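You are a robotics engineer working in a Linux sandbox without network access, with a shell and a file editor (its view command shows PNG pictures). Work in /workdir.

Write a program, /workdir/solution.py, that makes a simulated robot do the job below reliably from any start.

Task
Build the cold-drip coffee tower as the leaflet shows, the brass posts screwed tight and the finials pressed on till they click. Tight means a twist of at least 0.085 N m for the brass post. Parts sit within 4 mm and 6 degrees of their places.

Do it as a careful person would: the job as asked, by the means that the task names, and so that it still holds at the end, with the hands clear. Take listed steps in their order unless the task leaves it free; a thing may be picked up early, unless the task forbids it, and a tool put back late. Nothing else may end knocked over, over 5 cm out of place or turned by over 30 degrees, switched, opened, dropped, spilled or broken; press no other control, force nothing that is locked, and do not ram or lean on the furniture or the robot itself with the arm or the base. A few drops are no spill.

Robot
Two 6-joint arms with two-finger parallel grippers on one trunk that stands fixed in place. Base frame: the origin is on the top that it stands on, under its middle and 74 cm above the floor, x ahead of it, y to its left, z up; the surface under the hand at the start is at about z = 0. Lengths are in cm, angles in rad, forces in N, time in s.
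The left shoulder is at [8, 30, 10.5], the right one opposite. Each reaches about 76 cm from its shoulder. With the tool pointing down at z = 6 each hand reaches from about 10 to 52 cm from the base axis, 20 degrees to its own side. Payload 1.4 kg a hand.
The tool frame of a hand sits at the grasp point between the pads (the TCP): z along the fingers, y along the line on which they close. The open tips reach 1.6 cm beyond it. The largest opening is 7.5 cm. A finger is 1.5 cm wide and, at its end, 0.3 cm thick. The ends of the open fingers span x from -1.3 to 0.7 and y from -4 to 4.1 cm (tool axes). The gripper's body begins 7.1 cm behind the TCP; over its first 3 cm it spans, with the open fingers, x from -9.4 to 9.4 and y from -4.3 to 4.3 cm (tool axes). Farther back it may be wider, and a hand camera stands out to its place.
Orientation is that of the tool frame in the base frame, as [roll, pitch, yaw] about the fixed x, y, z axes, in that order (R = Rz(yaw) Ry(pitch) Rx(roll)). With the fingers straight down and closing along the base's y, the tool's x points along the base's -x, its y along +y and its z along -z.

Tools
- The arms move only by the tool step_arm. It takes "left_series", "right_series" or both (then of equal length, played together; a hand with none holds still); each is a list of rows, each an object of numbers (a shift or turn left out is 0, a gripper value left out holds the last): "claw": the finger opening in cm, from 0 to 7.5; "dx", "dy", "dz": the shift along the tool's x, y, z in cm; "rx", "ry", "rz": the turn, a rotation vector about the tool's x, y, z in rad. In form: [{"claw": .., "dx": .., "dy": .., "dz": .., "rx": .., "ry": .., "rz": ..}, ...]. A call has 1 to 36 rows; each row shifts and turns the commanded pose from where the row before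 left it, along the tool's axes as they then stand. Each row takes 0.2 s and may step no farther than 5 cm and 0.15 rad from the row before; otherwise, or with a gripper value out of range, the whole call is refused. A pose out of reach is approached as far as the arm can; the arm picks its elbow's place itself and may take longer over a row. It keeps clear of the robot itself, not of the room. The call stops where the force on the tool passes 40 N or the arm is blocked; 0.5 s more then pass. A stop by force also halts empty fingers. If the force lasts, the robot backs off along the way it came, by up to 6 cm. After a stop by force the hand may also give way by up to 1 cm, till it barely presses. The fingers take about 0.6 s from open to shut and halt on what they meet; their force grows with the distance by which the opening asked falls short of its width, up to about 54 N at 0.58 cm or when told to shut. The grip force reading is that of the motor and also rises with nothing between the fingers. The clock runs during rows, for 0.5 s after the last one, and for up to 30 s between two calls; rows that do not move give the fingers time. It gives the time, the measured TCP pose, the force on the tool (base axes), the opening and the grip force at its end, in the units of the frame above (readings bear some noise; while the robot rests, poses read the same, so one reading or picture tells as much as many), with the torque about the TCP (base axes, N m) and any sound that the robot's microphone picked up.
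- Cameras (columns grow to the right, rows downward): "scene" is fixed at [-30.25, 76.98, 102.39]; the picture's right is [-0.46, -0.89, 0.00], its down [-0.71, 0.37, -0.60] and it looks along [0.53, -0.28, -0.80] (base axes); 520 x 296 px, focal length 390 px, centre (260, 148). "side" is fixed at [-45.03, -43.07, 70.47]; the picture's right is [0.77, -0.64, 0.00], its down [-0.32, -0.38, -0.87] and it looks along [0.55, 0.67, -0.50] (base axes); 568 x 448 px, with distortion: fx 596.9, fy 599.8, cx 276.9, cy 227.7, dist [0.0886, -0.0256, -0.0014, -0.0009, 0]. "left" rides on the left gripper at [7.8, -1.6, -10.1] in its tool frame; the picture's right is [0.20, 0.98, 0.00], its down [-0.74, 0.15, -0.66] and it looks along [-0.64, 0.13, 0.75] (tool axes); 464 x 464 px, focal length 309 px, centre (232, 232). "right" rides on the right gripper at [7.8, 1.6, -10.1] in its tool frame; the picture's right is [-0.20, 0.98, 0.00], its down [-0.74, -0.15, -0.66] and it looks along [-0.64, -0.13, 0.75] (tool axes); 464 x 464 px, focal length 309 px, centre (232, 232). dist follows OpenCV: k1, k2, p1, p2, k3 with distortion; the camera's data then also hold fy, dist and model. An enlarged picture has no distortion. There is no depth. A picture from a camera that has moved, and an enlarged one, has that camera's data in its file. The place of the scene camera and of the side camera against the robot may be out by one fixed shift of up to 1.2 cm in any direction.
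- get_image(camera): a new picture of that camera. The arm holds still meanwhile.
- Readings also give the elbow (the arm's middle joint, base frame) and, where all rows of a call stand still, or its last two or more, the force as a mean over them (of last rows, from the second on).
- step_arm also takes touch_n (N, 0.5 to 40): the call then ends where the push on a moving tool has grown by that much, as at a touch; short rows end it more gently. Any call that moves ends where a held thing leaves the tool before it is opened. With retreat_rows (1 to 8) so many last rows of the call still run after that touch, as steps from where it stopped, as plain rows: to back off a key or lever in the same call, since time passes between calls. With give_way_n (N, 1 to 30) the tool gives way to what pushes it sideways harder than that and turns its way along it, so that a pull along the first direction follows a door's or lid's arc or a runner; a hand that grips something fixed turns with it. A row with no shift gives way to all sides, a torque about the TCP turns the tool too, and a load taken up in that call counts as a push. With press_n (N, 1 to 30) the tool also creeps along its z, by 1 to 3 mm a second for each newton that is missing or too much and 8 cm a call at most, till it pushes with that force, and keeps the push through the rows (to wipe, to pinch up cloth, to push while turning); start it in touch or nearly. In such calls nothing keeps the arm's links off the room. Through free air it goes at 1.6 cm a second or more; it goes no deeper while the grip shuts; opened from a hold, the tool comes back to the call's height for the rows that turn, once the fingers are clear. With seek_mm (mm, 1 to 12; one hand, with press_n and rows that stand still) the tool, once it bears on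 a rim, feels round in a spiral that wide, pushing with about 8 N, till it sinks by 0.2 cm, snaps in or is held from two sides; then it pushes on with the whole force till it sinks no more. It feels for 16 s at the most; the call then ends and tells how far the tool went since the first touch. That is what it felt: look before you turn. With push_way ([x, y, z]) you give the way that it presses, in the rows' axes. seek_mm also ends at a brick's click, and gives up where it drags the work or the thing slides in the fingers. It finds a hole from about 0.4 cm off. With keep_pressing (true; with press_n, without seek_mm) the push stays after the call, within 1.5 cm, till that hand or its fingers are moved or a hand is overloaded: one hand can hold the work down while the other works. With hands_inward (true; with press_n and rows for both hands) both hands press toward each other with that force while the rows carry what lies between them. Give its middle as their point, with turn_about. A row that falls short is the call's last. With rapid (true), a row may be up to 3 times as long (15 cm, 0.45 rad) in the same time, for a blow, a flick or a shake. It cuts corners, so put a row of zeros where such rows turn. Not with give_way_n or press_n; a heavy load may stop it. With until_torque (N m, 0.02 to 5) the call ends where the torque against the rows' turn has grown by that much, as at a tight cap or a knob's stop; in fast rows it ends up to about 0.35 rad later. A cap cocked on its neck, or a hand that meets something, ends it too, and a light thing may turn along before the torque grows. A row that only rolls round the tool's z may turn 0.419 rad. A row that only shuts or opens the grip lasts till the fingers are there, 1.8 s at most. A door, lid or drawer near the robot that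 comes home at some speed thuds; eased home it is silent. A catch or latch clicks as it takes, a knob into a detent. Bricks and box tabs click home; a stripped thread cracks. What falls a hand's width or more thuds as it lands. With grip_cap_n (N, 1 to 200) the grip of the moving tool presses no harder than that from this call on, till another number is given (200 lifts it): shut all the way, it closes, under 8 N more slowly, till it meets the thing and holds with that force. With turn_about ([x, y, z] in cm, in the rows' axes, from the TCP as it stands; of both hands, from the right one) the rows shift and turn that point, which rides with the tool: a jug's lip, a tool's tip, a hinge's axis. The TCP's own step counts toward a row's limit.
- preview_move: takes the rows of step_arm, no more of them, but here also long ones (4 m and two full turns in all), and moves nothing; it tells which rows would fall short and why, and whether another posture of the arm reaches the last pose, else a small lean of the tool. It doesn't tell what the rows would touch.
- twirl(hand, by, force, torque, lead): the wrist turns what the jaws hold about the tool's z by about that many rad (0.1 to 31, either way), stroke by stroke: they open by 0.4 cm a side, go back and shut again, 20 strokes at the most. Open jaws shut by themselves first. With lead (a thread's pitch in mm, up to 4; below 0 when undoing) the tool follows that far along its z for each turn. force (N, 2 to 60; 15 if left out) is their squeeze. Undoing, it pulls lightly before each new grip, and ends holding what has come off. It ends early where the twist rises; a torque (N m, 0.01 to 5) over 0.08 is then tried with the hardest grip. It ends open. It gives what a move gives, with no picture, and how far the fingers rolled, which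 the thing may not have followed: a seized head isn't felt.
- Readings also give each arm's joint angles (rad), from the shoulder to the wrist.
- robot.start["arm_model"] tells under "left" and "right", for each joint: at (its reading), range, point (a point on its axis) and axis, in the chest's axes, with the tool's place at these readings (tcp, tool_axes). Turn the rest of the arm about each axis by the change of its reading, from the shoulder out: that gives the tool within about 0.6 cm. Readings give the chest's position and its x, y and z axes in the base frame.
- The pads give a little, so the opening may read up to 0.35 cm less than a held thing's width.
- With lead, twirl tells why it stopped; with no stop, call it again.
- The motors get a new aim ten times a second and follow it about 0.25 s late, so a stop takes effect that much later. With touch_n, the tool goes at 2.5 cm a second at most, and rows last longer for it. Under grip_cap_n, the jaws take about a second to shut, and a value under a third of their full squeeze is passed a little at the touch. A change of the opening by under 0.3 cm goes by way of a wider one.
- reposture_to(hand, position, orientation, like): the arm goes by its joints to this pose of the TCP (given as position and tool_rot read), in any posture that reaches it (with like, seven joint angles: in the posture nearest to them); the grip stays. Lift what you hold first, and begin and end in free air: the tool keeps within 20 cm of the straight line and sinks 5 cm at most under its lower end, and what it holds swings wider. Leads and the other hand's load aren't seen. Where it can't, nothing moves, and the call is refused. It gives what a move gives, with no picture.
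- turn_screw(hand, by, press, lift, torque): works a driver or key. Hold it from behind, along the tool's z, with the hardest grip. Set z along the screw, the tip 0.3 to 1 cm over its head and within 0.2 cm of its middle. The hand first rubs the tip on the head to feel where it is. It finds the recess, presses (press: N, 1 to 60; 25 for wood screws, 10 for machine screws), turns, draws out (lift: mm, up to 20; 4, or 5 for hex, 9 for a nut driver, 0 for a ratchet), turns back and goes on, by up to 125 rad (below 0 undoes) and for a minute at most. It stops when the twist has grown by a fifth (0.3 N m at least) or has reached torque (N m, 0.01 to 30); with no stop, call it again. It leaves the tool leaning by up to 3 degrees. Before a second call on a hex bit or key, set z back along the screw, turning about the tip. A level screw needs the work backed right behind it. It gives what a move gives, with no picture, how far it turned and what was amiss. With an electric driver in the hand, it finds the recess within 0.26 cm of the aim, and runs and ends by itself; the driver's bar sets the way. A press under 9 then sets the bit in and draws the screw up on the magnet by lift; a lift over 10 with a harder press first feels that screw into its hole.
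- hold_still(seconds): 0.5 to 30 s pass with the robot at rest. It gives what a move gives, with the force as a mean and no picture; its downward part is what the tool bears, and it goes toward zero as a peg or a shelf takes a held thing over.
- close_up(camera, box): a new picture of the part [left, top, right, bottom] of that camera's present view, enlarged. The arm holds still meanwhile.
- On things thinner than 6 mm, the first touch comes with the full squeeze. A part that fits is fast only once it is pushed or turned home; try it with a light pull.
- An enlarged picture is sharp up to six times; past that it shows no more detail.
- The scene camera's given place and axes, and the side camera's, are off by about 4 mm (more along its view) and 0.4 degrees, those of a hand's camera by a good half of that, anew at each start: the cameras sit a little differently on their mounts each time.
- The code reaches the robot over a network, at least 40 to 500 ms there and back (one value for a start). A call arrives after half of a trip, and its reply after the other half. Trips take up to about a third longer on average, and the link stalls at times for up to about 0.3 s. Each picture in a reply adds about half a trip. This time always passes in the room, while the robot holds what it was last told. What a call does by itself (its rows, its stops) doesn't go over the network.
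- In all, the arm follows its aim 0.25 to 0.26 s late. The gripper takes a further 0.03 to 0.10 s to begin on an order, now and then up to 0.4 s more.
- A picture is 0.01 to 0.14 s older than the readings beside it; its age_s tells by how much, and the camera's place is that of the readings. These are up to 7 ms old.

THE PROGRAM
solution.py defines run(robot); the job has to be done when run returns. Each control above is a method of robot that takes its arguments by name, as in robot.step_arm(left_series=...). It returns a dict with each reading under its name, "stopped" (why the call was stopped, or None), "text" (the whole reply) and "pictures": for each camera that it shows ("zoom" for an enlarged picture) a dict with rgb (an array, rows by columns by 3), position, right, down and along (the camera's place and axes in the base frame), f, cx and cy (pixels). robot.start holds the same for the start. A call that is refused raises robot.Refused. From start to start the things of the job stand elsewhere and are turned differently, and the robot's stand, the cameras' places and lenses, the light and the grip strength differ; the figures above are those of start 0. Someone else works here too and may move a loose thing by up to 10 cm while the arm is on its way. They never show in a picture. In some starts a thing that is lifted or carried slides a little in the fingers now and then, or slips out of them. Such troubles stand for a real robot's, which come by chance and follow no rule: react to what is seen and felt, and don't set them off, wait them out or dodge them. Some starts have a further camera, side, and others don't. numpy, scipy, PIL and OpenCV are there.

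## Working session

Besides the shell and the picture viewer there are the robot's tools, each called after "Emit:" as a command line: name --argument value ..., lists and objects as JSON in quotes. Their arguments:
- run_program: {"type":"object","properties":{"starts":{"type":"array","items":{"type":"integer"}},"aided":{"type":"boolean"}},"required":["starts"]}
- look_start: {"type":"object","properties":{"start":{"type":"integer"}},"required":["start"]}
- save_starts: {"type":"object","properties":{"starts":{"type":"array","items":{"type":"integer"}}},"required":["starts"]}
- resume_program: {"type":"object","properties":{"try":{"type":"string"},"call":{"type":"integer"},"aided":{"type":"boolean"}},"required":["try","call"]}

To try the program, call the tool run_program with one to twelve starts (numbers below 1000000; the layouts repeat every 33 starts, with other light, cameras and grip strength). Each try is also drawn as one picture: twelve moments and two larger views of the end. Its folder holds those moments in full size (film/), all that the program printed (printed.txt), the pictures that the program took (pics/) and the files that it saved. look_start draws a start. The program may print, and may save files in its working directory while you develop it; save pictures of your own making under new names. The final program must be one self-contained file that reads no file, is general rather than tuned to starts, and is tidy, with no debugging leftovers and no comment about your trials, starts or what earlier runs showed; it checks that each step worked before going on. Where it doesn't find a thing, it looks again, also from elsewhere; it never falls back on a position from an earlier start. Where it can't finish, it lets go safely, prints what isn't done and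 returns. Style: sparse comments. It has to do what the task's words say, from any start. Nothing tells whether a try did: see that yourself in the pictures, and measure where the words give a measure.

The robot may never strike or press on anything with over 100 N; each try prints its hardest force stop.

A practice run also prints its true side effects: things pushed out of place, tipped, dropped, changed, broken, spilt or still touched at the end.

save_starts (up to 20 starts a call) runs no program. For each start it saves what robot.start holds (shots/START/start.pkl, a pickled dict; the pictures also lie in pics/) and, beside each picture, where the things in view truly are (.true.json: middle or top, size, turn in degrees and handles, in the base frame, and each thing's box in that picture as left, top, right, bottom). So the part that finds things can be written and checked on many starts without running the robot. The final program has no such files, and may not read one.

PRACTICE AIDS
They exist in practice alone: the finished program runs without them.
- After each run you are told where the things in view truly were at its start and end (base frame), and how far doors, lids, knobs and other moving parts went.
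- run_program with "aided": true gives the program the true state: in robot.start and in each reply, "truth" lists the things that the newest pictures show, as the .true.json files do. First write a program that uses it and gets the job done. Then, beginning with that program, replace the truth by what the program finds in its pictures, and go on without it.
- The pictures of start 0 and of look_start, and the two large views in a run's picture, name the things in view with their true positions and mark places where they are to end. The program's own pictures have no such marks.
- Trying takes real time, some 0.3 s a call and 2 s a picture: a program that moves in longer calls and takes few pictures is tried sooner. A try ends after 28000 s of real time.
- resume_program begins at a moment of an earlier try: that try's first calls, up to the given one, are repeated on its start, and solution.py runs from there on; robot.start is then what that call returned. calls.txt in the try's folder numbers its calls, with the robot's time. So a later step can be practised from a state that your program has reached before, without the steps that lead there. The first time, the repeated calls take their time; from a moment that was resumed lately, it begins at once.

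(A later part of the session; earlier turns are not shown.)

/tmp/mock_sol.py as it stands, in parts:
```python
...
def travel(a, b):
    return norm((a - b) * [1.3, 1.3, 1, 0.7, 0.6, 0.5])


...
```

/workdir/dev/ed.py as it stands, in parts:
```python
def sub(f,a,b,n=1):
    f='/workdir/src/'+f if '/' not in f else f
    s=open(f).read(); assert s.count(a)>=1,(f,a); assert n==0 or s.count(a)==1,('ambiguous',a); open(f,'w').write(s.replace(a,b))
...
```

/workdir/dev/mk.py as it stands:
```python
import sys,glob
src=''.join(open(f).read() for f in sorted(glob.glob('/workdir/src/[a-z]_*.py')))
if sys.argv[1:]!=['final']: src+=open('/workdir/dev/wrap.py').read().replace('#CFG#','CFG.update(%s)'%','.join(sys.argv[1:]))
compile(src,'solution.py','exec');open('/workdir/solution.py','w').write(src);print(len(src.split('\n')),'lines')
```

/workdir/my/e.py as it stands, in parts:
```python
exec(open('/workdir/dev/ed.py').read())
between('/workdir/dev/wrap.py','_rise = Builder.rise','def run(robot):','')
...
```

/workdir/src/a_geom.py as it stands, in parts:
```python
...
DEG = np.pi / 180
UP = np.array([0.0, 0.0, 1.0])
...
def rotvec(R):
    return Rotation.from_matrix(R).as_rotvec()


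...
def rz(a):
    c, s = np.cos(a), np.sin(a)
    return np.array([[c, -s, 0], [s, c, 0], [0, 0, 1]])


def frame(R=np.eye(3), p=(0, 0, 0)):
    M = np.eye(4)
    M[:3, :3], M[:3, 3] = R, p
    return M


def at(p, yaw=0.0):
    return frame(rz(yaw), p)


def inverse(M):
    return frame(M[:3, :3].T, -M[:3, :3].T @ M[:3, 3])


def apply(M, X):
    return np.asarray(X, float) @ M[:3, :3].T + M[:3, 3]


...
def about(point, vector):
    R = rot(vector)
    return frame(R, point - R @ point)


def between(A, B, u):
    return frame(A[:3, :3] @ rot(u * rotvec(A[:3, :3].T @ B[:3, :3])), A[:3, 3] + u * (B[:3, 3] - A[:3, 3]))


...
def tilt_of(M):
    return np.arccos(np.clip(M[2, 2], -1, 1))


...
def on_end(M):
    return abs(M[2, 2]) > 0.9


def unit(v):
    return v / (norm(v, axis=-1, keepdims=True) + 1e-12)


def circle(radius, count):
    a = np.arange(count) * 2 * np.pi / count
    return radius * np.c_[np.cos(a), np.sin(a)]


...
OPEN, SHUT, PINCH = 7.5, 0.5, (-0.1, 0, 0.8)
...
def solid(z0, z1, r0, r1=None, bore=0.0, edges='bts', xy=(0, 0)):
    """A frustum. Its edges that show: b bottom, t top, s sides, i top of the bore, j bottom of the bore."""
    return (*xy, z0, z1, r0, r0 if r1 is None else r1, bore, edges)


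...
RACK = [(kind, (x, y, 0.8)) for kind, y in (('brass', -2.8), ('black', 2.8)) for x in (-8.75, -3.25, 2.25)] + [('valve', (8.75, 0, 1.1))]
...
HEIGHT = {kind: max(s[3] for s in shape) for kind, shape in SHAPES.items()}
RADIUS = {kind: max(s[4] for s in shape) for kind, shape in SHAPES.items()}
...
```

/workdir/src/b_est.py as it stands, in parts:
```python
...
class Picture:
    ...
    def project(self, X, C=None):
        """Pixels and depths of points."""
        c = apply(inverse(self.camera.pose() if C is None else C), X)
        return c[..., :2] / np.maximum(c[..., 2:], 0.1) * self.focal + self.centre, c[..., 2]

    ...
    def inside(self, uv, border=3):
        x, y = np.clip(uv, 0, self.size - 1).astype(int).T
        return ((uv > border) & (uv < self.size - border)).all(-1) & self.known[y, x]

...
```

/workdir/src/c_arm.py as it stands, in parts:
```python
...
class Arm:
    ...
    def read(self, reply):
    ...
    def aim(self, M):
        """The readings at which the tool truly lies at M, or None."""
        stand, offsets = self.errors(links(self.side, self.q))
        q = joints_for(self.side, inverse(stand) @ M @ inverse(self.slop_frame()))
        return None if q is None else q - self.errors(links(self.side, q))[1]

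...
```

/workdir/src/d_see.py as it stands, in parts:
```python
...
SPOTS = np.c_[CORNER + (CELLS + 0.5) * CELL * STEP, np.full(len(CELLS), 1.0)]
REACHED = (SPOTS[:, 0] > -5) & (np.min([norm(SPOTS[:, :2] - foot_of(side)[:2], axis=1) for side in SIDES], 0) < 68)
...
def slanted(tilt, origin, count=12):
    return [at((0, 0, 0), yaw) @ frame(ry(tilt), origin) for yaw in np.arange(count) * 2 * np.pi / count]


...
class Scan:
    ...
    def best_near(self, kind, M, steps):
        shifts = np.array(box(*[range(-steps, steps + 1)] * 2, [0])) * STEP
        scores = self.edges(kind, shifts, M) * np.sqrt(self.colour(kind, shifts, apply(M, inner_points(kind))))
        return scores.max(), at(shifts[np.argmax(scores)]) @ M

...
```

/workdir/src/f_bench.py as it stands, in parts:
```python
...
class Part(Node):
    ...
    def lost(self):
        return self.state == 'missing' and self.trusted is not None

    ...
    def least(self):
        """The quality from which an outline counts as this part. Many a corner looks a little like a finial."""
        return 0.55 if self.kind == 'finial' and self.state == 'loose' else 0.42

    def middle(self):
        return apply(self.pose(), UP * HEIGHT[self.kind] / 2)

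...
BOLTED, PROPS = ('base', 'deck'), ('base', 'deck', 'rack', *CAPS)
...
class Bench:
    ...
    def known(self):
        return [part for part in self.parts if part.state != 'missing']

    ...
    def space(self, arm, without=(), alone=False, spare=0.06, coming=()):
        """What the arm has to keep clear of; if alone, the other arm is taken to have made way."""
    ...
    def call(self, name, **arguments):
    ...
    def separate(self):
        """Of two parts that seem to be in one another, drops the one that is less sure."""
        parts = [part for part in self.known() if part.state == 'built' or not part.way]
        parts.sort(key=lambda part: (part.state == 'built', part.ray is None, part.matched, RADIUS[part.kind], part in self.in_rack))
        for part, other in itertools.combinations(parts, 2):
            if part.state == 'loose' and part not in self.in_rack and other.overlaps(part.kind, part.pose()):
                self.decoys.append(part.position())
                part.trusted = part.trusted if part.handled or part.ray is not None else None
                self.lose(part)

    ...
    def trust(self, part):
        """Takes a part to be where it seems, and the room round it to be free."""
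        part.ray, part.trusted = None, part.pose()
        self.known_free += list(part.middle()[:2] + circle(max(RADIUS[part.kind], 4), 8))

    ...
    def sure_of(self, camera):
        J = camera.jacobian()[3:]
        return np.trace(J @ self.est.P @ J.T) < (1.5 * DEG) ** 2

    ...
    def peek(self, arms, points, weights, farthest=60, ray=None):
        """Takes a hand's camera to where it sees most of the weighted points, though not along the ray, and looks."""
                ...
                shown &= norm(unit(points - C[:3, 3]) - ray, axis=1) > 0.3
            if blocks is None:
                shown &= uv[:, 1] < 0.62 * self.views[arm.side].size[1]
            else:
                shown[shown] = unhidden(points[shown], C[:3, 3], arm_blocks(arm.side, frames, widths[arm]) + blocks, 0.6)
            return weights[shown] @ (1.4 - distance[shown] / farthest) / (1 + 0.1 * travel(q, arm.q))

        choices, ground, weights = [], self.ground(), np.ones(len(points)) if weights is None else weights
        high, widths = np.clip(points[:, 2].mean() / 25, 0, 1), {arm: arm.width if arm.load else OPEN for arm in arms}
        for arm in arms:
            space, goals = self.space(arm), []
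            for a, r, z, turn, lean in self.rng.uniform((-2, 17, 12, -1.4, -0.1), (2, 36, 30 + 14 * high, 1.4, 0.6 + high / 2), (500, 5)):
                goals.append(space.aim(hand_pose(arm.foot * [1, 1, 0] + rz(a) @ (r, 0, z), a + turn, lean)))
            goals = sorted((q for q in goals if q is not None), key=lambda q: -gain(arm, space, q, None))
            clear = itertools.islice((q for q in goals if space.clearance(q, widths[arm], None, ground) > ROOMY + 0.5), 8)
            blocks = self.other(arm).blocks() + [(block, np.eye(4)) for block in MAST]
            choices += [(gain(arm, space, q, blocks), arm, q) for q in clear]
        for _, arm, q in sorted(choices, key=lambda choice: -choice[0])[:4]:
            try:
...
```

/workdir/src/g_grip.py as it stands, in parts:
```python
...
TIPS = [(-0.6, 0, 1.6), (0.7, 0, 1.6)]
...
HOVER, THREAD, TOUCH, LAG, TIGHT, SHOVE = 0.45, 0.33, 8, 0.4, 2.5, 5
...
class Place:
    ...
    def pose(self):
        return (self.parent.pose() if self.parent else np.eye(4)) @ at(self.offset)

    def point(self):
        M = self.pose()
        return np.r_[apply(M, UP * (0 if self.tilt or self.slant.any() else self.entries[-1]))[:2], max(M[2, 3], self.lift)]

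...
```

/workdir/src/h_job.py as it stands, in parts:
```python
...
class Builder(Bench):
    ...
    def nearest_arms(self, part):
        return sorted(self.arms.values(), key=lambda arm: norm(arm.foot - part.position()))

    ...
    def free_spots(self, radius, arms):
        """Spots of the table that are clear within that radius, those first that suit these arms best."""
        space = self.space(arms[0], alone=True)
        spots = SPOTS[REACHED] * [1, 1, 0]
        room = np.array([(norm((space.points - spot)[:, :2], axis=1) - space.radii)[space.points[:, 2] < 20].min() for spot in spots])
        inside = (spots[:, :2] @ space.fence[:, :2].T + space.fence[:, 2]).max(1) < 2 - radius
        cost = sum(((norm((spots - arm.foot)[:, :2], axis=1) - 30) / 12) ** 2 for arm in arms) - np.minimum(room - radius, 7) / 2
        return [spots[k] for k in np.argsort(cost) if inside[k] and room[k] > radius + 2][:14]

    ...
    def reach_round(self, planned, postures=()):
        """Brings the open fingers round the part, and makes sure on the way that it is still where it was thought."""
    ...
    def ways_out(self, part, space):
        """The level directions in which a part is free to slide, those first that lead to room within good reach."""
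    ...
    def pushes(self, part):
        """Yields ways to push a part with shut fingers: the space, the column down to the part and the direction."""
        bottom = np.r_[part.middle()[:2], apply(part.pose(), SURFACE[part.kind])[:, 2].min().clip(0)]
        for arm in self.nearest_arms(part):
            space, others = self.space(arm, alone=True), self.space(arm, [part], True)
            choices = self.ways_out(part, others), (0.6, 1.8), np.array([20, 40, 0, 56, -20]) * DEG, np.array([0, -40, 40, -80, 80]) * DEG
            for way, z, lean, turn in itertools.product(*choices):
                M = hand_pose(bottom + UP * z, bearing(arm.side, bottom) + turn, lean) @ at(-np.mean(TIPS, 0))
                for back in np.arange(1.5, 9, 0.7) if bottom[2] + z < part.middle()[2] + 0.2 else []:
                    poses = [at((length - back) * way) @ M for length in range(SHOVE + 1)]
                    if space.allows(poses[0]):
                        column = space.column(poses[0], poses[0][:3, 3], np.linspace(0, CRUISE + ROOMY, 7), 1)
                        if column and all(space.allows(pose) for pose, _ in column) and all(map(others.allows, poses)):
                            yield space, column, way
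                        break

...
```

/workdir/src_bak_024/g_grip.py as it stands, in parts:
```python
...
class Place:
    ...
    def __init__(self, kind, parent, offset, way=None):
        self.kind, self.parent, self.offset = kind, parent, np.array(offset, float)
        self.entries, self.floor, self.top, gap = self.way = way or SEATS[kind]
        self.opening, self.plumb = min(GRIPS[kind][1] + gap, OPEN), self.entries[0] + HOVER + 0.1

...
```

```bash
cd /workdir && awk 'length>130{print FILENAME":"FNR": "$0}' src/*.py
```

```text
src/a_geom.py:250:     return [solid(0.02, shoulder, 0.84), solid(shoulder, top - 0.43, 0.396, edges='s'), solid(top - 0.43, top, 0.4, 0.23, edges='ts')]
src/a_geom.py:254:     return [solid(0, 0.7, radius - 0.515, radius - 0.33, bore=bore, edges='bs'), solid(0.7, 1.68, radius, bore=bore, edges='btsi')]
src/a_geom.py:263: RACK = [(kind, (x, y, 0.8)) for kind, y in (('brass', -2.8), ('black', 2.8)) for x in (-8.75, -3.25, 2.25)] + [('valve', (8.75, 0, 1.1))]
src/a_geom.py:280:     'rack': [solid(0, 0.8, 3.4, xy=(x, y)) for x in (-8.75, -3.25, 2.25, 8.75) for y in (-2.8, 2.8)] + [solid(0.8, 2.8, 1.2, xy=(8.75, 0))],
src/b_est.py:133:             self.levels[scale] = np.array([np.maximum((xx - yy) * np.float32(np.cos(a)) + 2 * xy * np.float32(np.sin(a)), 0) / floor
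src/c_arm.py:107:         self.command = between(self.command, self.reading @ inverse(self.expected) @ self.command, max(0.8 / self.free_moves, 0.2))
src/d_see.py:56:         groups.append([frame(rz(yaw)) @ M for yaw in np.arange(0, 360, 360 if on_end(M) else 4 if HEIGHT[kind] > 8 else 10) * DEG])
src/d_see.py:158:         if not self.picture.inside(self.picture.project(np.c_[middle[:2] + circle(radius + 2, 12), np.full(12, floor + 2)])[0]).any():
src/d_see.py:164:             found += [self.best_near(kind, at(middle * [1, 1, 0]) @ M @ at(-half * UP), 3) for M in slanted(tilt, (x, 0, z), int(2.2 * x + 8))]
src/f_bench.py:176:         things = [part for part in self.parts + [self.rack] if part.state in ('loose', 'built') or part.lost() and not part.handled]
src/f_bench.py:231:         reply = self.call('step_arm', **{arm.side + '_series': [{'claw': float(opening)}]}, **({'grip_cap_n': force} if force else {}))
src/f_bench.py:335:             if line.quality > line.part.least() + 0.13 and line.part.ray is not None and norm(unit(line.ray) - line.part.ray) > 0.2:
src/f_bench.py:345:         wanted = [part for part in self.parts if part.state == 'missing' or any(line.part is part for line in plain) and part.doubts]
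src/f_bench.py:363:         parts.sort(key=lambda part: (part.state == 'built', part.ray is None, part.matched, RADIUS[part.kind], part in self.in_rack))
src/f_bench.py:467:         flat = [part for part in self.known() + [self.rack] if part.kind in PROPS and part.state != 'missing' and tilt_of(part.pose()) < 0.1]
src/f_bench.py:514:                 part = min(fitting, key=lambda part: norm((part.pose() - M)[:2, 3]) if part.lost() or part.doubts else 12 + (part.kind != kind))
src/f_bench.py:542:             return about(apply(M, UP * HEIGHT[part.kind] * share), np.pi * (M[:3, 0] if on_end(M) else unit(UP - M[2, 2] * M[:3, 2]))) @ M
src/f_bench.py:608:             for a, r, z, turn, lean in self.rng.uniform((-2, 17, 12, -1.4, -0.1), (2, 36, 30 + 14 * high, 1.4, 0.6 + high / 2), (500, 5)):
src/f_bench.py:665:                 self.peek([arm], np.vstack([SPOTS] + known), np.r_[spots, np.full(len(known), 0.3 if self.sure_of(arm) else 5)], 70)
src/g_grip.py:54:             grips.append((lean, inverse(rest) @ at((x - apply(M, PINCH)[0], 0, max(0.4 * z, z - 1.2) - apply(M, TIPS)[:, 2].min())) @ M))
src/g_grip.py:68:         self.kind, self.parent, self.offset, self.tilt, self.yaw, self.manner = kind, parent, np.array(offset, float), tilt, yaw, manner
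src/g_grip.py:88:         stages = np.linspace(self.floor, self.plumb, int(self.plumb / 2) + 2), np.linspace(self.plumb, self.top, int(self.top / 2) + 2)
src/g_grip.py:130:             self.flaws = (self.leeway < 0.08) + 2 * sum(any(travel(q, bad) < 0.25 for _, q in self.way) for bad in self.arm.refused)
src/g_grip.py:131:             self.cost = (5 * max(0.2 - self.leeway, 0) + 0.25 * (q[4] ** 2 + q[5] ** 2) + (norm((point - self.arm.foot)[:2]) / 50) ** 2
src/h_job.py:29:         """The stations at which a hand takes a part and sets it down: at the seat or, if no one grip serves well, on the table."""
src/h_job.py:83:         room = np.array([(norm((space.points - spot)[:, :2], axis=1) - space.radii)[space.points[:, 2] < 20].min() for spot in spots])
src/h_job.py:396:         self.reach_round(station, [q for h in sweep[::3] if (q := station.space.aim(at(place.point(), h) @ station.grip)) is not None])
src/h_job.py:438:             choices = self.ways_out(part, others), (0.6, 1.8), np.array([20, 40, 0, 56, -20]) * DEG, np.array([0, -40, 40, -80, 80]) * DEG
```

```bash
cd /workdir && cp -r src src_bak_040pre && python - <<'E'
exec(open('/workdir/dev/ed.py').read())
sub('a_geom.py',"""    return [solid(0.02, shoulder, 0.84), solid(shoulder, top - 0.43, 0.396, edges='s'), solid(top - 0.43, top, 0.4, 0.23, edges='ts')]""",
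"""    pin = [solid(shoulder, top - 0.43, 0.396, edges='s'), solid(top - 0.43, top, 0.4, 0.23, edges='ts')]
    return [solid(0.02, shoulder, 0.84)] + pin""")
sub('a_geom.py',"""    return [solid(0, 0.7, radius - 0.515, radius - 0.33, bore=bore, edges='bs'), solid(0.7, 1.68, radius, bore=bore, edges='btsi')]""",
"""    return [solid(0, 0.7, radius - 0.515, radius - 0.33, bore=bore, edges='bs'),
            solid(0.7, 1.68, radius, bore=bore, edges='btsi')]""")
sub('a_geom.py',"""for x in (-8.75, -3.25, 2.25)] + [('valve', (8.75, 0, 1.1))]""","""for x in (-8.75, -3.25, 2.25)]
RACK.append(('valve', (8.75, 0, 1.1)))""")
sub('a_geom.py',"""for y in (-2.8, 2.8)] + [solid(0.8, 2.8, 1.2, xy=(8.75, 0))],""","""for y in (-2.8, 2.8)]
    + [solid(0.8, 2.8, 1.2, xy=(8.75, 0))],""")
sub('b_est.py',"""            self.levels[scale] = np.array([np.maximum((xx - yy) * np.float32(np.cos(a)) + 2 * xy * np.float32(np.sin(a)), 0) / floor
                                           for a in np.arange(8) * np.pi / 4])""",
"""            self.levels[scale] = np.array([np.maximum((xx - yy) * c + 2 * xy * s, 0) / floor for c, s in np.float32(circle(1, 8))])""".replace("np.maximum((xx - yy) * c + 2 * xy * s, 0)","((xx - yy) * c + 2 * xy * s).clip(0)"))
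sub('c_arm.py',"""        self.command = between(self.command, self.reading @ inverse(self.expected) @ self.command, max(0.8 / self.free_moves, 0.2))""",
"""        implied = self.reading @ inverse(self.expected) @ self.command
        self.command = between(self.command, implied, max(0.8 / self.free_moves, 0.2))""")
sub('d_see.py',"""        groups.append([frame(rz(yaw)) @ M for yaw in np.arange(0, 360, 360 if on_end(M) else 4 if HEIGHT[kind] > 8 else 10) * DEG])""",
"""        step = 360 if on_end(M) else 4 if HEIGHT[kind] > 8 else 10
        groups.append([frame(rz(yaw)) @ M for yaw in np.arange(0, 360, step) * DEG])""")
sub('d_see.py',"""        if not self.picture.inside(self.picture.project(np.c_[middle[:2] + circle(radius + 2, 12), np.full(12, floor + 2)])[0]).any():""",
"""        around = np.c_[middle[:2] + circle(radius + 2, 12), np.full(12, floor + 2)]
        if not self.picture.inside(self.picture.project(around)[0]).any():""")
sub('d_see.py',"""            found += [self.best_near(kind, at(middle * [1, 1, 0]) @ M @ at(-half * UP), 3) for M in slanted(tilt, (x, 0, z), int(2.2 * x + 8))]""",
"""            poses = slanted(tilt, (x, 0, z), int(2.2 * x + 8))
            found += [self.best_near(kind, at(middle * [1, 1, 0]) @ M @ at(-half * UP), 3) for M in poses]""")
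sub('f_bench.py',"""        things = [part for part in self.parts + [self.rack] if part.state in ('loose', 'built') or part.lost() and not part.handled]""",
"""        things = [part for part in self.parts + [self.rack]
                  if part.state in ('loose', 'built') or part.lost() and not part.handled]""")
sub('f_bench.py',"""        reply = self.call('step_arm', **{arm.side + '_series': [{'claw': float(opening)}]}, **({'grip_cap_n': force} if force else {}))""",
"""        options = {'grip_cap_n': force} if force else {}
        reply = self.call('step_arm', **{arm.side + '_series': [{'claw': float(opening)}]}, **options)""")
sub('f_bench.py',"""            if line.quality > line.part.least() + 0.13 and line.part.ray is not None and norm(unit(line.ray) - line.part.ray) > 0.2:
                self.trust(line.part)
            elif line.part.matched and line.part.ray is None:
                line.part.trusted = line.part.pose()""",
"""            part = line.part
            if line.quality > part.least() + 0.13 and part.ray is not None and norm(unit(line.ray) - part.ray) > 0.2:
                self.trust(part)
            elif part.matched and part.ray is None:
                part.trusted = part.pose()""")
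sub('f_bench.py',"""        wanted = [part for part in self.parts if part.state == 'missing' or any(line.part is part for line in plain) and part.doubts]""",
"""        doubted = [line.part for line in plain if line.part.doubts]
        wanted = [part for part in self.parts if part.state == 'missing' or part in doubted]""")
sub('f_bench.py',"""        parts = [part for part in self.known() if part.state == 'built' or not part.way]
        parts.sort(key=lambda part: (part.state == 'built', part.ray is None, part.matched, RADIUS[part.kind], part in self.in_rack))
""","""        def sureness(part):
            return part.state == 'built', part.ray is None, part.matched, RADIUS[part.kind], part in self.in_rack

        parts = sorted((part for part in self.known() if part.state == 'built' or not part.way), key=sureness)
""")
sub('f_bench.py',"""        flat = [part for part in self.known() + [self.rack] if part.kind in PROPS and part.state != 'missing' and tilt_of(part.pose()) < 0.1]""",
"""        flat = [part for part in self.parts + [self.rack]
                if part.kind in PROPS and part.state != 'missing' and tilt_of(part.pose()) < 0.1]""")
sub('f_bench.py',"""                part = min(fitting, key=lambda part: norm((part.pose() - M)[:2, 3]) if part.lost() or part.doubts else 12 + (part.kind != kind))
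                if part.state == 'missing' or norm((part.pose() - M)[:2, 3]) < 15:""",
"""                gaps = {part: norm((part.pose() - M)[:2, 3]) for part in fitting}
                part = min(fitting, key=lambda part: gaps[part] if part.lost() or part.doubts else 12 + (part.kind != kind))
                if part.state == 'missing' or gaps[part] < 15:""")
sub('f_bench.py',"""            return about(apply(M, UP * HEIGHT[part.kind] * share), np.pi * (M[:3, 0] if on_end(M) else unit(UP - M[2, 2] * M[:3, 2]))) @ M""",
"""            axis = M[:3, 0] if on_end(M) else unit(UP - M[2, 2] * M[:3, 2])
            return about(apply(M, UP * HEIGHT[part.kind] * share), np.pi * axis) @ M""")
sub('f_bench.py',"""            for a, r, z, turn, lean in self.rng.uniform((-2, 17, 12, -1.4, -0.1), (2, 36, 30 + 14 * high, 1.4, 0.6 + high / 2), (500, 5)):""",
"""            for a, r, z, turn, lean in self.rng.uniform(*bounds, (500, 5)):""")
sub('f_bench.py',"""{arm: arm.width if arm.load else OPEN for arm in arms}
""","""{arm: arm.width if arm.load else OPEN for arm in arms}
        bounds = (-2, 17, 12, -1.4, -0.1), (2, 36, 30 + 14 * high, 1.4, 0.6 + high / 2)
""")
sub('f_bench.py',"""                self.peek([arm], np.vstack([SPOTS] + known), np.r_[spots, np.full(len(known), 0.3 if self.sure_of(arm) else 5)], 70)""",
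"""                weights = np.r_[spots, np.full(len(known), 0.3 if self.sure_of(arm) else 5)]
                self.peek([arm], np.vstack([SPOTS] + known), weights, 70)""")
sub('g_grip.py',"""            grips.append((lean, inverse(rest) @ at((x - apply(M, PINCH)[0], 0, max(0.4 * z, z - 1.2) - apply(M, TIPS)[:, 2].min())) @ M))""",
"""            shift = x - apply(M, PINCH)[0], 0, max(0.4 * z, z - 1.2) - apply(M, TIPS)[:, 2].min()
            grips.append((lean, inverse(rest) @ at(shift) @ M))""")
sub('g_grip.py',"""        self.kind, self.parent, self.offset, self.tilt, self.yaw, self.manner = kind, parent, np.array(offset, float), tilt, yaw, manner""",
"""        self.kind, self.parent, self.offset = kind, parent, np.array(offset, float)
        self.tilt, self.yaw, self.manner = tilt, yaw, manner""")
sub('g_grip.py',"""        stages = np.linspace(self.floor, self.plumb, int(self.plumb / 2) + 2), np.linspace(self.plumb, self.top, int(self.top / 2) + 2)
        return np.r_[stages[0], stages[1][1:]]""",
"""        low = np.linspace(self.floor, self.plumb, int(self.plumb / 2) + 2)
        return np.r_[low, np.linspace(self.plumb, self.top, int(self.top / 2) + 2)[1:]]""")
sub('g_grip.py',"""            self.flaws = (self.leeway < 0.08) + 2 * sum(any(travel(q, bad) < 0.25 for _, q in self.way) for bad in self.arm.refused)
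            self.cost = (5 * max(0.2 - self.leeway, 0) + 0.25 * (q[4] ** 2 + q[5] ** 2) + (norm((point - self.arm.foot)[:2]) / 50) ** 2
                         + norm(rotvec(M[:3, :3].T @ self.poses[-1][:3, :3])) + TIGHT * self.flaws + whim
                         + np.abs(place.manner) @ (0.2, 2, 0))""",
"""            refusals = sum(any(travel(q, bad) < 0.25 for _, q in self.way) for bad in self.arm.refused)
            self.flaws = (self.leeway < 0.08) + 2 * refusals
            reach, swing = norm((point - self.arm.foot)[:2]), norm(rotvec(M[:3, :3].T @ self.poses[-1][:3, :3]))
            self.cost = (5 * max(0.2 - self.leeway, 0) + 0.25 * (q[4] ** 2 + q[5] ** 2) + (reach / 50) ** 2 + swing
                         + TIGHT * self.flaws + whim + np.abs(place.manner) @ (0.2, 2, 0))""")
sub('h_job.py','''"""The stations at which a hand takes a part and sets it down: at the seat or, if no one grip serves well, on the table."""''',
'''"""The stations at which a hand takes a part and sets it down: at the seat or, to change its grip, on the table."""''')
sub('h_job.py',"""        spots = SPOTS[REACHED] * [1, 1, 0]
        room = np.array([(norm((space.points - spot)[:, :2], axis=1) - space.radii)[space.points[:, 2] < 20].min() for spot in spots])""",
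"""        spots, low = SPOTS[REACHED] * [1, 1, 0], space.points[:, 2] < 20
        room = np.array([(norm((space.points - spot)[:, :2], axis=1) - space.radii)[low].min() for spot in spots])""")
sub('h_job.py',"""        self.reach_round(station, [q for h in sweep[::3] if (q := station.space.aim(at(place.point(), h) @ station.grip)) is not None])""",
"""        postures = [station.space.aim(at(place.point(), h) @ station.grip) for h in sweep[::3]]
        self.reach_round(station, [q for q in postures if q is not None])""")
sub('h_job.py',"""            choices = self.ways_out(part, others), (0.6, 1.8), np.array([20, 40, 0, 56, -20]) * DEG, np.array([0, -40, 40, -80, 80]) * DEG
            for way, z, lean, turn in itertools.product(*choices):""",
"""            for way, z, lean, turn in itertools.product(self.ways_out(part, others), (0.6, 1.8), leans, turns):""")
sub('h_job.py',"""[:, 2].min().clip(0)]
        for arm in self.nearest_arms(part):""","""[:, 2].min().clip(0)]
        leans, turns = np.array([(20, 40, 0, 56, -20), (0, -40, 40, -80, 80)]) * DEG
        for arm in self.nearest_arms(part):""")
E
awk 'length>130{print FILENAME":"FNR": "$0}' src/*.py; bash dev/mocks.sh 022 3 4; cat dev/wrap.py; cat dev/keep.sh dev/sum.sh; df -h /workdir | tail -1; du -sh runs data
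```

```text
3 left [] calls 705 t 973.1 cpu 45 takes 20 []
4 left [] calls 719 t 994.7 cpu 53 takes 20 []


# ======== development wrapper ========
import pickle, sys, time, traceback, io, os, json
np.set_printoptions(precision=2, suppress=True, linewidth=200)
_G = globals()
CFG = dict(until=99, resume=None, views=True, calls=1000, pics=290, cpu=420); _T0 = [0]
#CFG#
_NAMES={'tall glass beaker':'beaker','beaker collar':'collar','narrow coffee glass':'narrow','stemmed steel filter':'filter','steel drip spreader':'spreader','wide water glass':'wide','wooden water lid':'lid','brass drip valve':'valve','round deck':'deck','black post':'black','brass post':'brass','brass finial':'finial'}
class _P(pickle.Pickler):
    def persistent_id(s, o):
        if isinstance(o, type) and _G.get(o.__name__) is o and o.__module__ == Bench.__module__: return o.__name__
        if isinstance(o, Spy): return '@robot'
class _U(pickle.Unpickler):
    robot = None
    def persistent_load(s, n): return s.robot if n == '@robot' else _G[n]
def _dump(o, f):
    with open(f, 'wb') as h: _P(h).dump(o)
def _load(f, robot=None):
    u = _U(open(f, 'rb')); u.robot = robot; return u.load()
_LOG = [None]
def log(*a):
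    if _LOG[0] is None: _LOG[0] = open('log.txt', 'w', buffering=1)
    _print(*a, file=_LOG[0])
_print = print
def print(*a):
    log('##', *a)
class Spy:
    def __init__(s, robot):
        s.r, s.start, s.Refused, s.n, s.t, s.truth, s.pics = robot, robot.start, robot.Refused, 0, 0, None, 0
    def __getattr__(s, name):
        def f(**kw):
            if s.n > CFG['calls'] or s.pics > CFG['pics'] or time.process_time() - _T0[0] > CFG['cpu']: raise KeyError('dev cap')
            r = getattr(s.r, name)(**kw); s.n += 1
            if 'time_s' in r: s.t = r['time_s']
            if name in ('get_image', 'close_up'): s.truth = r.get('truth'); s.pics += 1
            else:
                side = 'left' if 'left_series' in kw else 'right'
                extra = [l for l in r["text"].split("\n") if l and "joints allow" not in l and not l.startswith(('right_', 'left_', 'chest', 'time', 'truth'))]
                rows = kw.get(side + '_series', [])
                log(f'   {s.n} t{s.t:.0f} {name[:4]} {side[0]} n{len(rows)}', 'claw %.1f' % rows[0]['claw'] if rows and 'claw' in rows[0] else '', {k: v for k, v in kw.items() if 'series' not in k} or '',
                    r[side + '_position'], 'F', r[side + '_contact_force'], 'Tz', r[side + '_wrist_torque'][2], 'w', r[side + '_width'], r[side + '_finger_force'], r['stopped'] or '', ' | '.join(extra)[:300])
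            return r
        return f
def _draw(pic, lines, blocks=()):
    sc = 1.5 if pic.size.max() < 700 else 1
    im = cv2.resize(pic.rgb[:, :, ::-1], None, fx=sc, fy=sc, interpolation=cv2.INTER_CUBIC)
    im = np.ascontiguousarray(np.clip(255 * (np.clip(im, 0, 255) / 255.) ** 0.75, 0, 255).astype(np.uint8))
    for l in lines:
        for x, y in l.uv: cv2.circle(im, (int((x * sc - .5) * 16), int((y * sc - .5) * 16)), 9, (0, 255, 0) if l.quality > .42 else (0, 0, 255), -1, cv2.LINE_AA, 4)
        cv2.putText(im, '%s %.2f' % (l.part.kind[:5], l.quality), tuple(int(v) for v in np.clip(l.uv.max(0) * sc, 0, im.shape[1] - 70)), 0, 0.4, (255, 255, 0), 1)
    return im
def _true(b, part):
    c = [t for t in b.robot.truth or [] if _NAMES.get(t['name']) == part.kind]
    c = [(norm(np.array(t['centre']) - apply(part.pose(), UP * (HEIGHT[part.kind] if part.kind != 'base' else 0) / 2)), t) for t in c]
    return min(c, key=lambda a: a[0])[1] if c else None
Picture.__getstate__ = lambda s: {k: v for k, v in s.__dict__.items() if k not in ('rgb', 'smooth', 'levels', 'known')}
def _ps(s, d): s.__dict__.update(d); s.known = np.ones(s.size[::-1], bool)
Picture.__setstate__ = _ps
def _pc(s):
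    o = Picture.__new__(Picture); o.__dict__.update(s.__dict__); return o
Picture.__copy__ = _pc
_MOVES = []
_rows = Arm.rows
def rows(a, path):
    out = _rows(a, path); a.dbg = (a.q.copy(), np.array(path), joints_for(a.side, a.command)); return out
Arm.rows = rows
_play = Bench.play
def play(b, arm, path, *a, **k):
    out = _play(b, arm, path, *a, **k)
    _MOVES.append(dict(n=b.robot.n, side=arm.side, q0=arm.dbg[0], path=arm.dbg[1][-4:], cmd=arm.dbg[2], q=arm.q.copy(), F=arm.force, free=k.get('free', True), rest=k.get('rest', 0), stopped=out, load=arm.load and arm.load.kind, play=arm.play, expected=arm.expected, reading=arm.reading, moves=arm.free_moves)); arm.dbg = None
    return out
Bench.play = play
_study = Bench.study
def study(b, name, data, wary=False):
    if CFG['views']:
        os.makedirs('looks', exist_ok=True)
        _dump((b, name, dict(data, rgb=None) if name in SIDES else data, b.robot.pics, b.robot.truth), 'looks/%04d.pkl' % b.robot.n)
    t0 = time.process_time(); out = _study(b, name, data, wary)
    if out is None:
        log(f'   {b.robot.n} look {name} WARY'); return None
    log(f'   {b.robot.n} look {name} f{data["f"]:.0f} cpu{time.process_time() - t0:.1f}', ' '.join('%s%s:%.2f/%d' % (p.kind[:5], p.state[0].upper(), l.quality, 100 * len(l.uv) / l.whole) for p, l in out.items()) or 'REJECTED', 'MISSING' if b.missing() else '', *[p.kind for p in b.missing()])
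    for p in out:
        if p.state == 'loose' and p.handled and not p.way and (t := _true(b, p)): log('      loose', p.kind, p.middle(), 'tilt %.0f' % (tilt_of(p.pose()) / DEG), 'true', t['centre'], t['tilt'])
        if p.state == 'held' and (t := _true(b, p)): log('      held est-true', p.middle() - t['centre'], 'tilt est %.1f true' % (tilt_of(p.pose()) / DEG), t['tilt'], 'true', t['centre'])
    if CFG['views']:
        os.makedirs('views', exist_ok=True)
        cv2.imwrite('views/%04d.jpg' % b.robot.n, _draw(Picture(b.cameras[name], data), out.values()), [cv2.IMWRITE_JPEG_QUALITY, 80])
    return out
Bench.study = study
def _say(x):
    if isinstance(x, Station): return 'St(%s %s h%.0f lean%.0f cost%.1f at %s)' % (x.arm.side[0], x.place.kind, wrap(x.heading) / DEG, np.arctan2(levelled(x.grip)[0, 2], -x.grip[2, 2]) / DEG, x.price, x.point) + (' tilt%.0f' % (x.place.tilt / DEG) if x.place.tilt else '')
    if isinstance(x, Place): return 'Place(%s %s)' % (x.kind, x.point())
    if isinstance(x, Part): return 'Part(%s %s tilt %.1f)' % (x.kind, x.position(), tilt_of(x.pose()) / DEG)
    if isinstance(x, Arm): return x.side
    if isinstance(x, (float, np.floating)): return '%.2f' % x
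    if isinstance(x, tuple) and isinstance(x[-1], np.ndarray): return _say(x[0]) + str(x[1][[0, -1]] / DEG)
    if isinstance(x, (list, tuple)) and x and isinstance(x[0], Station): return '[%s .. %s]' % (_say(x[0]), _say(x[-1]))
    if isinstance(x, list) and x and isinstance(x[0], Place): return _say(x[0])
    if isinstance(x, (bool, int, str, type(None))) or isinstance(x, np.ndarray) and x.size < 4: return str(x)
    return ''
def _trace(cls, name, after=None):
    f = getattr(cls, name)
    def g(b, *a, **k):
        t0 = time.process_time()
        if after is not _off: log(f' > {name}', *map(_say, a))
        out = f(b, *a, **k)
        if after: log(f' < {name}', _say(out), after(b, *a), 'cpu%.1f' % (time.process_time() - t0))
        return out
    setattr(cls, name, g)
def _off(b, st, *a):
    p = st.arm.load
    return 'off %s h %.2f tilt %.1f' % (p.position() - st.place.point(), b.height_over(st), tilt_of(p.pose()) / DEG) if p else ''
for _n in ('take', 'set_down', 'tighten', 'put_aside', 'find_tower', 'peek', 'lose', 'press_home', 'carry', 'push', 'make_room'): _trace(Builder, _n)
for _n in ('line_up', 'lower', 'twist'): _trace(Builder, _n, _off)
for _n in ('plan', 'plan_strokes'): _trace(Builder, _n, lambda *a: '')
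_trace(Builder, 'confirm', lambda b, arm, p, pl, *a: 'miss %s tilt %.1f' % (p.relative()[:3, 3] - pl.offset, tilt_of(p.relative()) / DEG))
_take = Builder.take
_DROP = dict(steps=set(), k=-1)
def take(b, station):
    _take(b, station)
    if CFG.get('real') or _DROP['k'] not in _DROP['steps'] or station.place.kind != LEAFLET[_DROP['k']]: return
    _DROP['steps'].discard(_DROP['k']); arm = station.arm; part = arm.load; rng = np.random.default_rng(b.robot.n)
    space, load = b.space(arm), (part.kind, part.relative())
    spots = [s for s in b.free_spots(5, [arm]) if s[0] > 17][:8] or b.free_spots(2, [arm])
    for _ in range(3000):
        tilt = rng.uniform(*{'finial': (70, 110), 'filter': (100, 140)}.get(part.kind, (50, 90))) * DEG
        N = at(spots[rng.integers(len(spots))] + UP * rng.uniform(4, 9), rng.uniform(0, 6.3)) @ frame(ry(tilt) @ rz(rng.uniform(0, 6.3))) @ at(-UP * HEIGHT[part.kind] / 2)
        q = space.aim(N @ inverse(load[1]))
        if q is not None and abs((N @ inverse(load[1]))[2, 1]) < 0.5 and space.clearance(q, 7.5, load) > 1.2:
            try: b.go(arm, q); break
            except Trouble: pass
    log('INJECT', part.kind, part.middle(), 'tilt %.0f' % (tilt_of(part.pose()) / DEG))
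    b.claw(arm, min(arm.width + 2.5, 7.5)); b.call('hold_still', seconds=1.5)
    load, arm.load = arm.load, None
    way = b.space(arm, spare=0).column(arm.pose(), arm.position(), [3, 7], -1)
    if way: b.follow(arm, [p for p, _ in way])
    b.claw(arm, 0); arm.load = load; b.check_load(arm)
Builder.take = take
_go = Bench.go
def go(b, arm, goal, opening=None):
    if not (CFG.get('real') and arm.load and _DROP['k'] in _DROP['steps'] and arm.load.kind == LEAFLET[_DROP['k']]): return _go(b, arm, goal, opening)
    if _DROP.get('dest') is None or not _DROP['dest'].parent: return _go(b, arm, goal, opening)
    _DROP[_DROP['k']] = _DROP.get(_DROP['k'], 0) + 1; b.setbacks = b.daring = 0
    if _DROP[_DROP['k']] >= CFG.get('repeat', 1): _DROP['steps'].discard(_DROP['k'])
    rng = np.random.default_rng(b.robot.n + _DROP['S']); _DROP['stuck'] = _DROP[_DROP['k']] == CFG.get('stuck')
    u = [0, rng.uniform(0.4, 0.97), 1][rng.choice(3, p=CFG['real'])]
    path = b.space(arm).route(goal, arm.width, (arm.load.kind, arm.load.relative()), b.ground())
    if u and path:
        k = u * (len(path) - 1); b.play(arm, path[1:int(k) + 1] + [path[int(k)] + (k % 1) * (path[int(np.ceil(k))] - path[int(k)])])
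    log('INJECT', arm.load.kind, arm.load.position(), 'u %.2f' % u)
    b.claw(arm, min(arm.width + 0.8, 7.5)); b.call('hold_still', seconds=1.5)
    b.check_load(arm, True)
Bench.go = go
_sd = Builder.set_down
def set_down(b, station):
    _DROP['dest'] = station.place
    try: return _sd(b, station)
    finally: _DROP['dest'] = None
Builder.set_down = set_down
_carry = Builder.carry
def carry(b, parts, place):
    if _DROP.get('stuck'):
        _DROP['stuck'] = False; log('FORCED PUSH')
        if push := next(b.pushes(parts[0]), None): b.push(parts[0], *push); raise Trouble('pushed')
    return _carry(b, parts, place)
Builder.carry = carry
def run(robot):
    if CFG.get('drops'):
        S = int(os.getcwd().split('start')[-1].split('_')[0]); rng = np.random.default_rng(S); _DROP['S'] = S
        kinds = rng.choice(CFG.get('kinds') or list(LYING), CFG['drops'], replace=False)
        _DROP['steps'] = {int(rng.choice([i for i, x in enumerate(LEAFLET) if x == k])) for k in kinds}
    spy = Spy(robot); steps = list(LEAFLET); b = None
    try:
        if CFG['resume']:
            S = int(os.getcwd().split('start')[-1].split('_')[0]); run_, k = CFG['resume'][S]
            b, steps, spy.n = _load('/workdir/runs/%03d_start%d/ck%02d.pkl' % (run_, S, k), spy)
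        else:
            b = Builder(spy); b.survey(); b.find_studs()
            log('SURVEY', spy.n, 't', spy.t, 'pics', spy.pics, 'cpu %.0f' % time.process_time(), *[_say(p) for p in b.parts], 'yaw %.1f' % (yaw_of(b.base.pose()) / DEG))
        while True:
            k = len(LEAFLET) - len(steps)
            _dump((b, steps, spy.n), 'ck%02d.pkl' % k)
            if not steps or k >= CFG['until']: break
            log(f'STEP {k} {steps[0]} call {spy.n} t {spy.t} cpu {time.process_time():.0f}')
            _DROP['k'] = k; b.fit(b.seat_for(steps[0])); steps.pop(0)
    except (Trouble, robot.Refused) as trouble:
        log(traceback.format_exc()); _print('Stopped:', trouble)
    except Exception:
        log(traceback.format_exc()); _print(traceback.format_exc()[-300:])
    try:
        if b and CFG['until'] > 20: b.leave()
    except Exception: log(traceback.format_exc())
    try:
        if b and spy.truth:
            T = {(t['name'], *t['centre']): t for c in b.cameras for t in robot.get_image(camera=c)['truth']}.values()
            o = np.round(b.base.position()[:2] * 2 - (0.0, 0)) / 2
            log('TRUE', o, *['%s %+.0f%+.0f z%.1f%s |' % (_NAMES[t['name']][:3], *(10 * (np.array(t['centre'][:2]) - o)), t['centre'][2], ' t%d' % t['tilt'] if t['tilt'] else '') for t in sorted(T, key=lambda t: t['centre'][2]) if t['name'] in _NAMES and norm(t['centre'][:2] - o) < 2])
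    except Exception: log(traceback.format_exc())
    pickle.dump(_MOVES, open('moves.pkl', 'wb'))
    log('END', len(LEAFLET) - len(steps), 'calls', spy.n, 't', spy.t, 'cpu %.0f' % time.process_time())
    _print('steps', len(LEAFLET) - len(steps), 'calls', spy.n, 'pics', spy.pics, 'cpu %.0f' % time.process_time())
#!/bin/bash
for d in /workdir/runs/$1_start*; do s=${d##*start}; mkdir -p /workdir/data/$1/$s; cp -rl $d/pics /workdir/data/$1/$s/; mv $d/{looks,views,log.txt,moves.pkl} $d/ck*.pkl /workdir/data/$1/$s/ 2>/dev/null; done
#!/bin/bash
for d in /workdir/data/$1/*/; do echo "== $(basename $d) $(grep ^END $d/log.txt)"; awk '/^STEP/{st=$2} /^##/{k=st" "substr($0,4,100); sub(/; trying again/,"",k); c[k]++; if(c[k]==1) o[n++]=k} /leant on/{l++} /heard: /{if($0!~/snap/){match($0,/heard: [a-z, ]*/); h=h" ["st" "substr($0,RSTART+7,RLENGTH-7)"]"}} END{for(i=0;i<n&&i<9;i++) print "  ",c[o[i]]"x", o[i]; if(l||h) print "   leant",l+0,h}' $d/log.txt; done
/dev/vda        252G  3.3G   78G   5% /
469M	runs
615M	data
```

```bash
cd /workdir && python dev/mk.py final && cp solution.py final_040.py && cp -r src src_bak_040
```

```text
2644 lines
```

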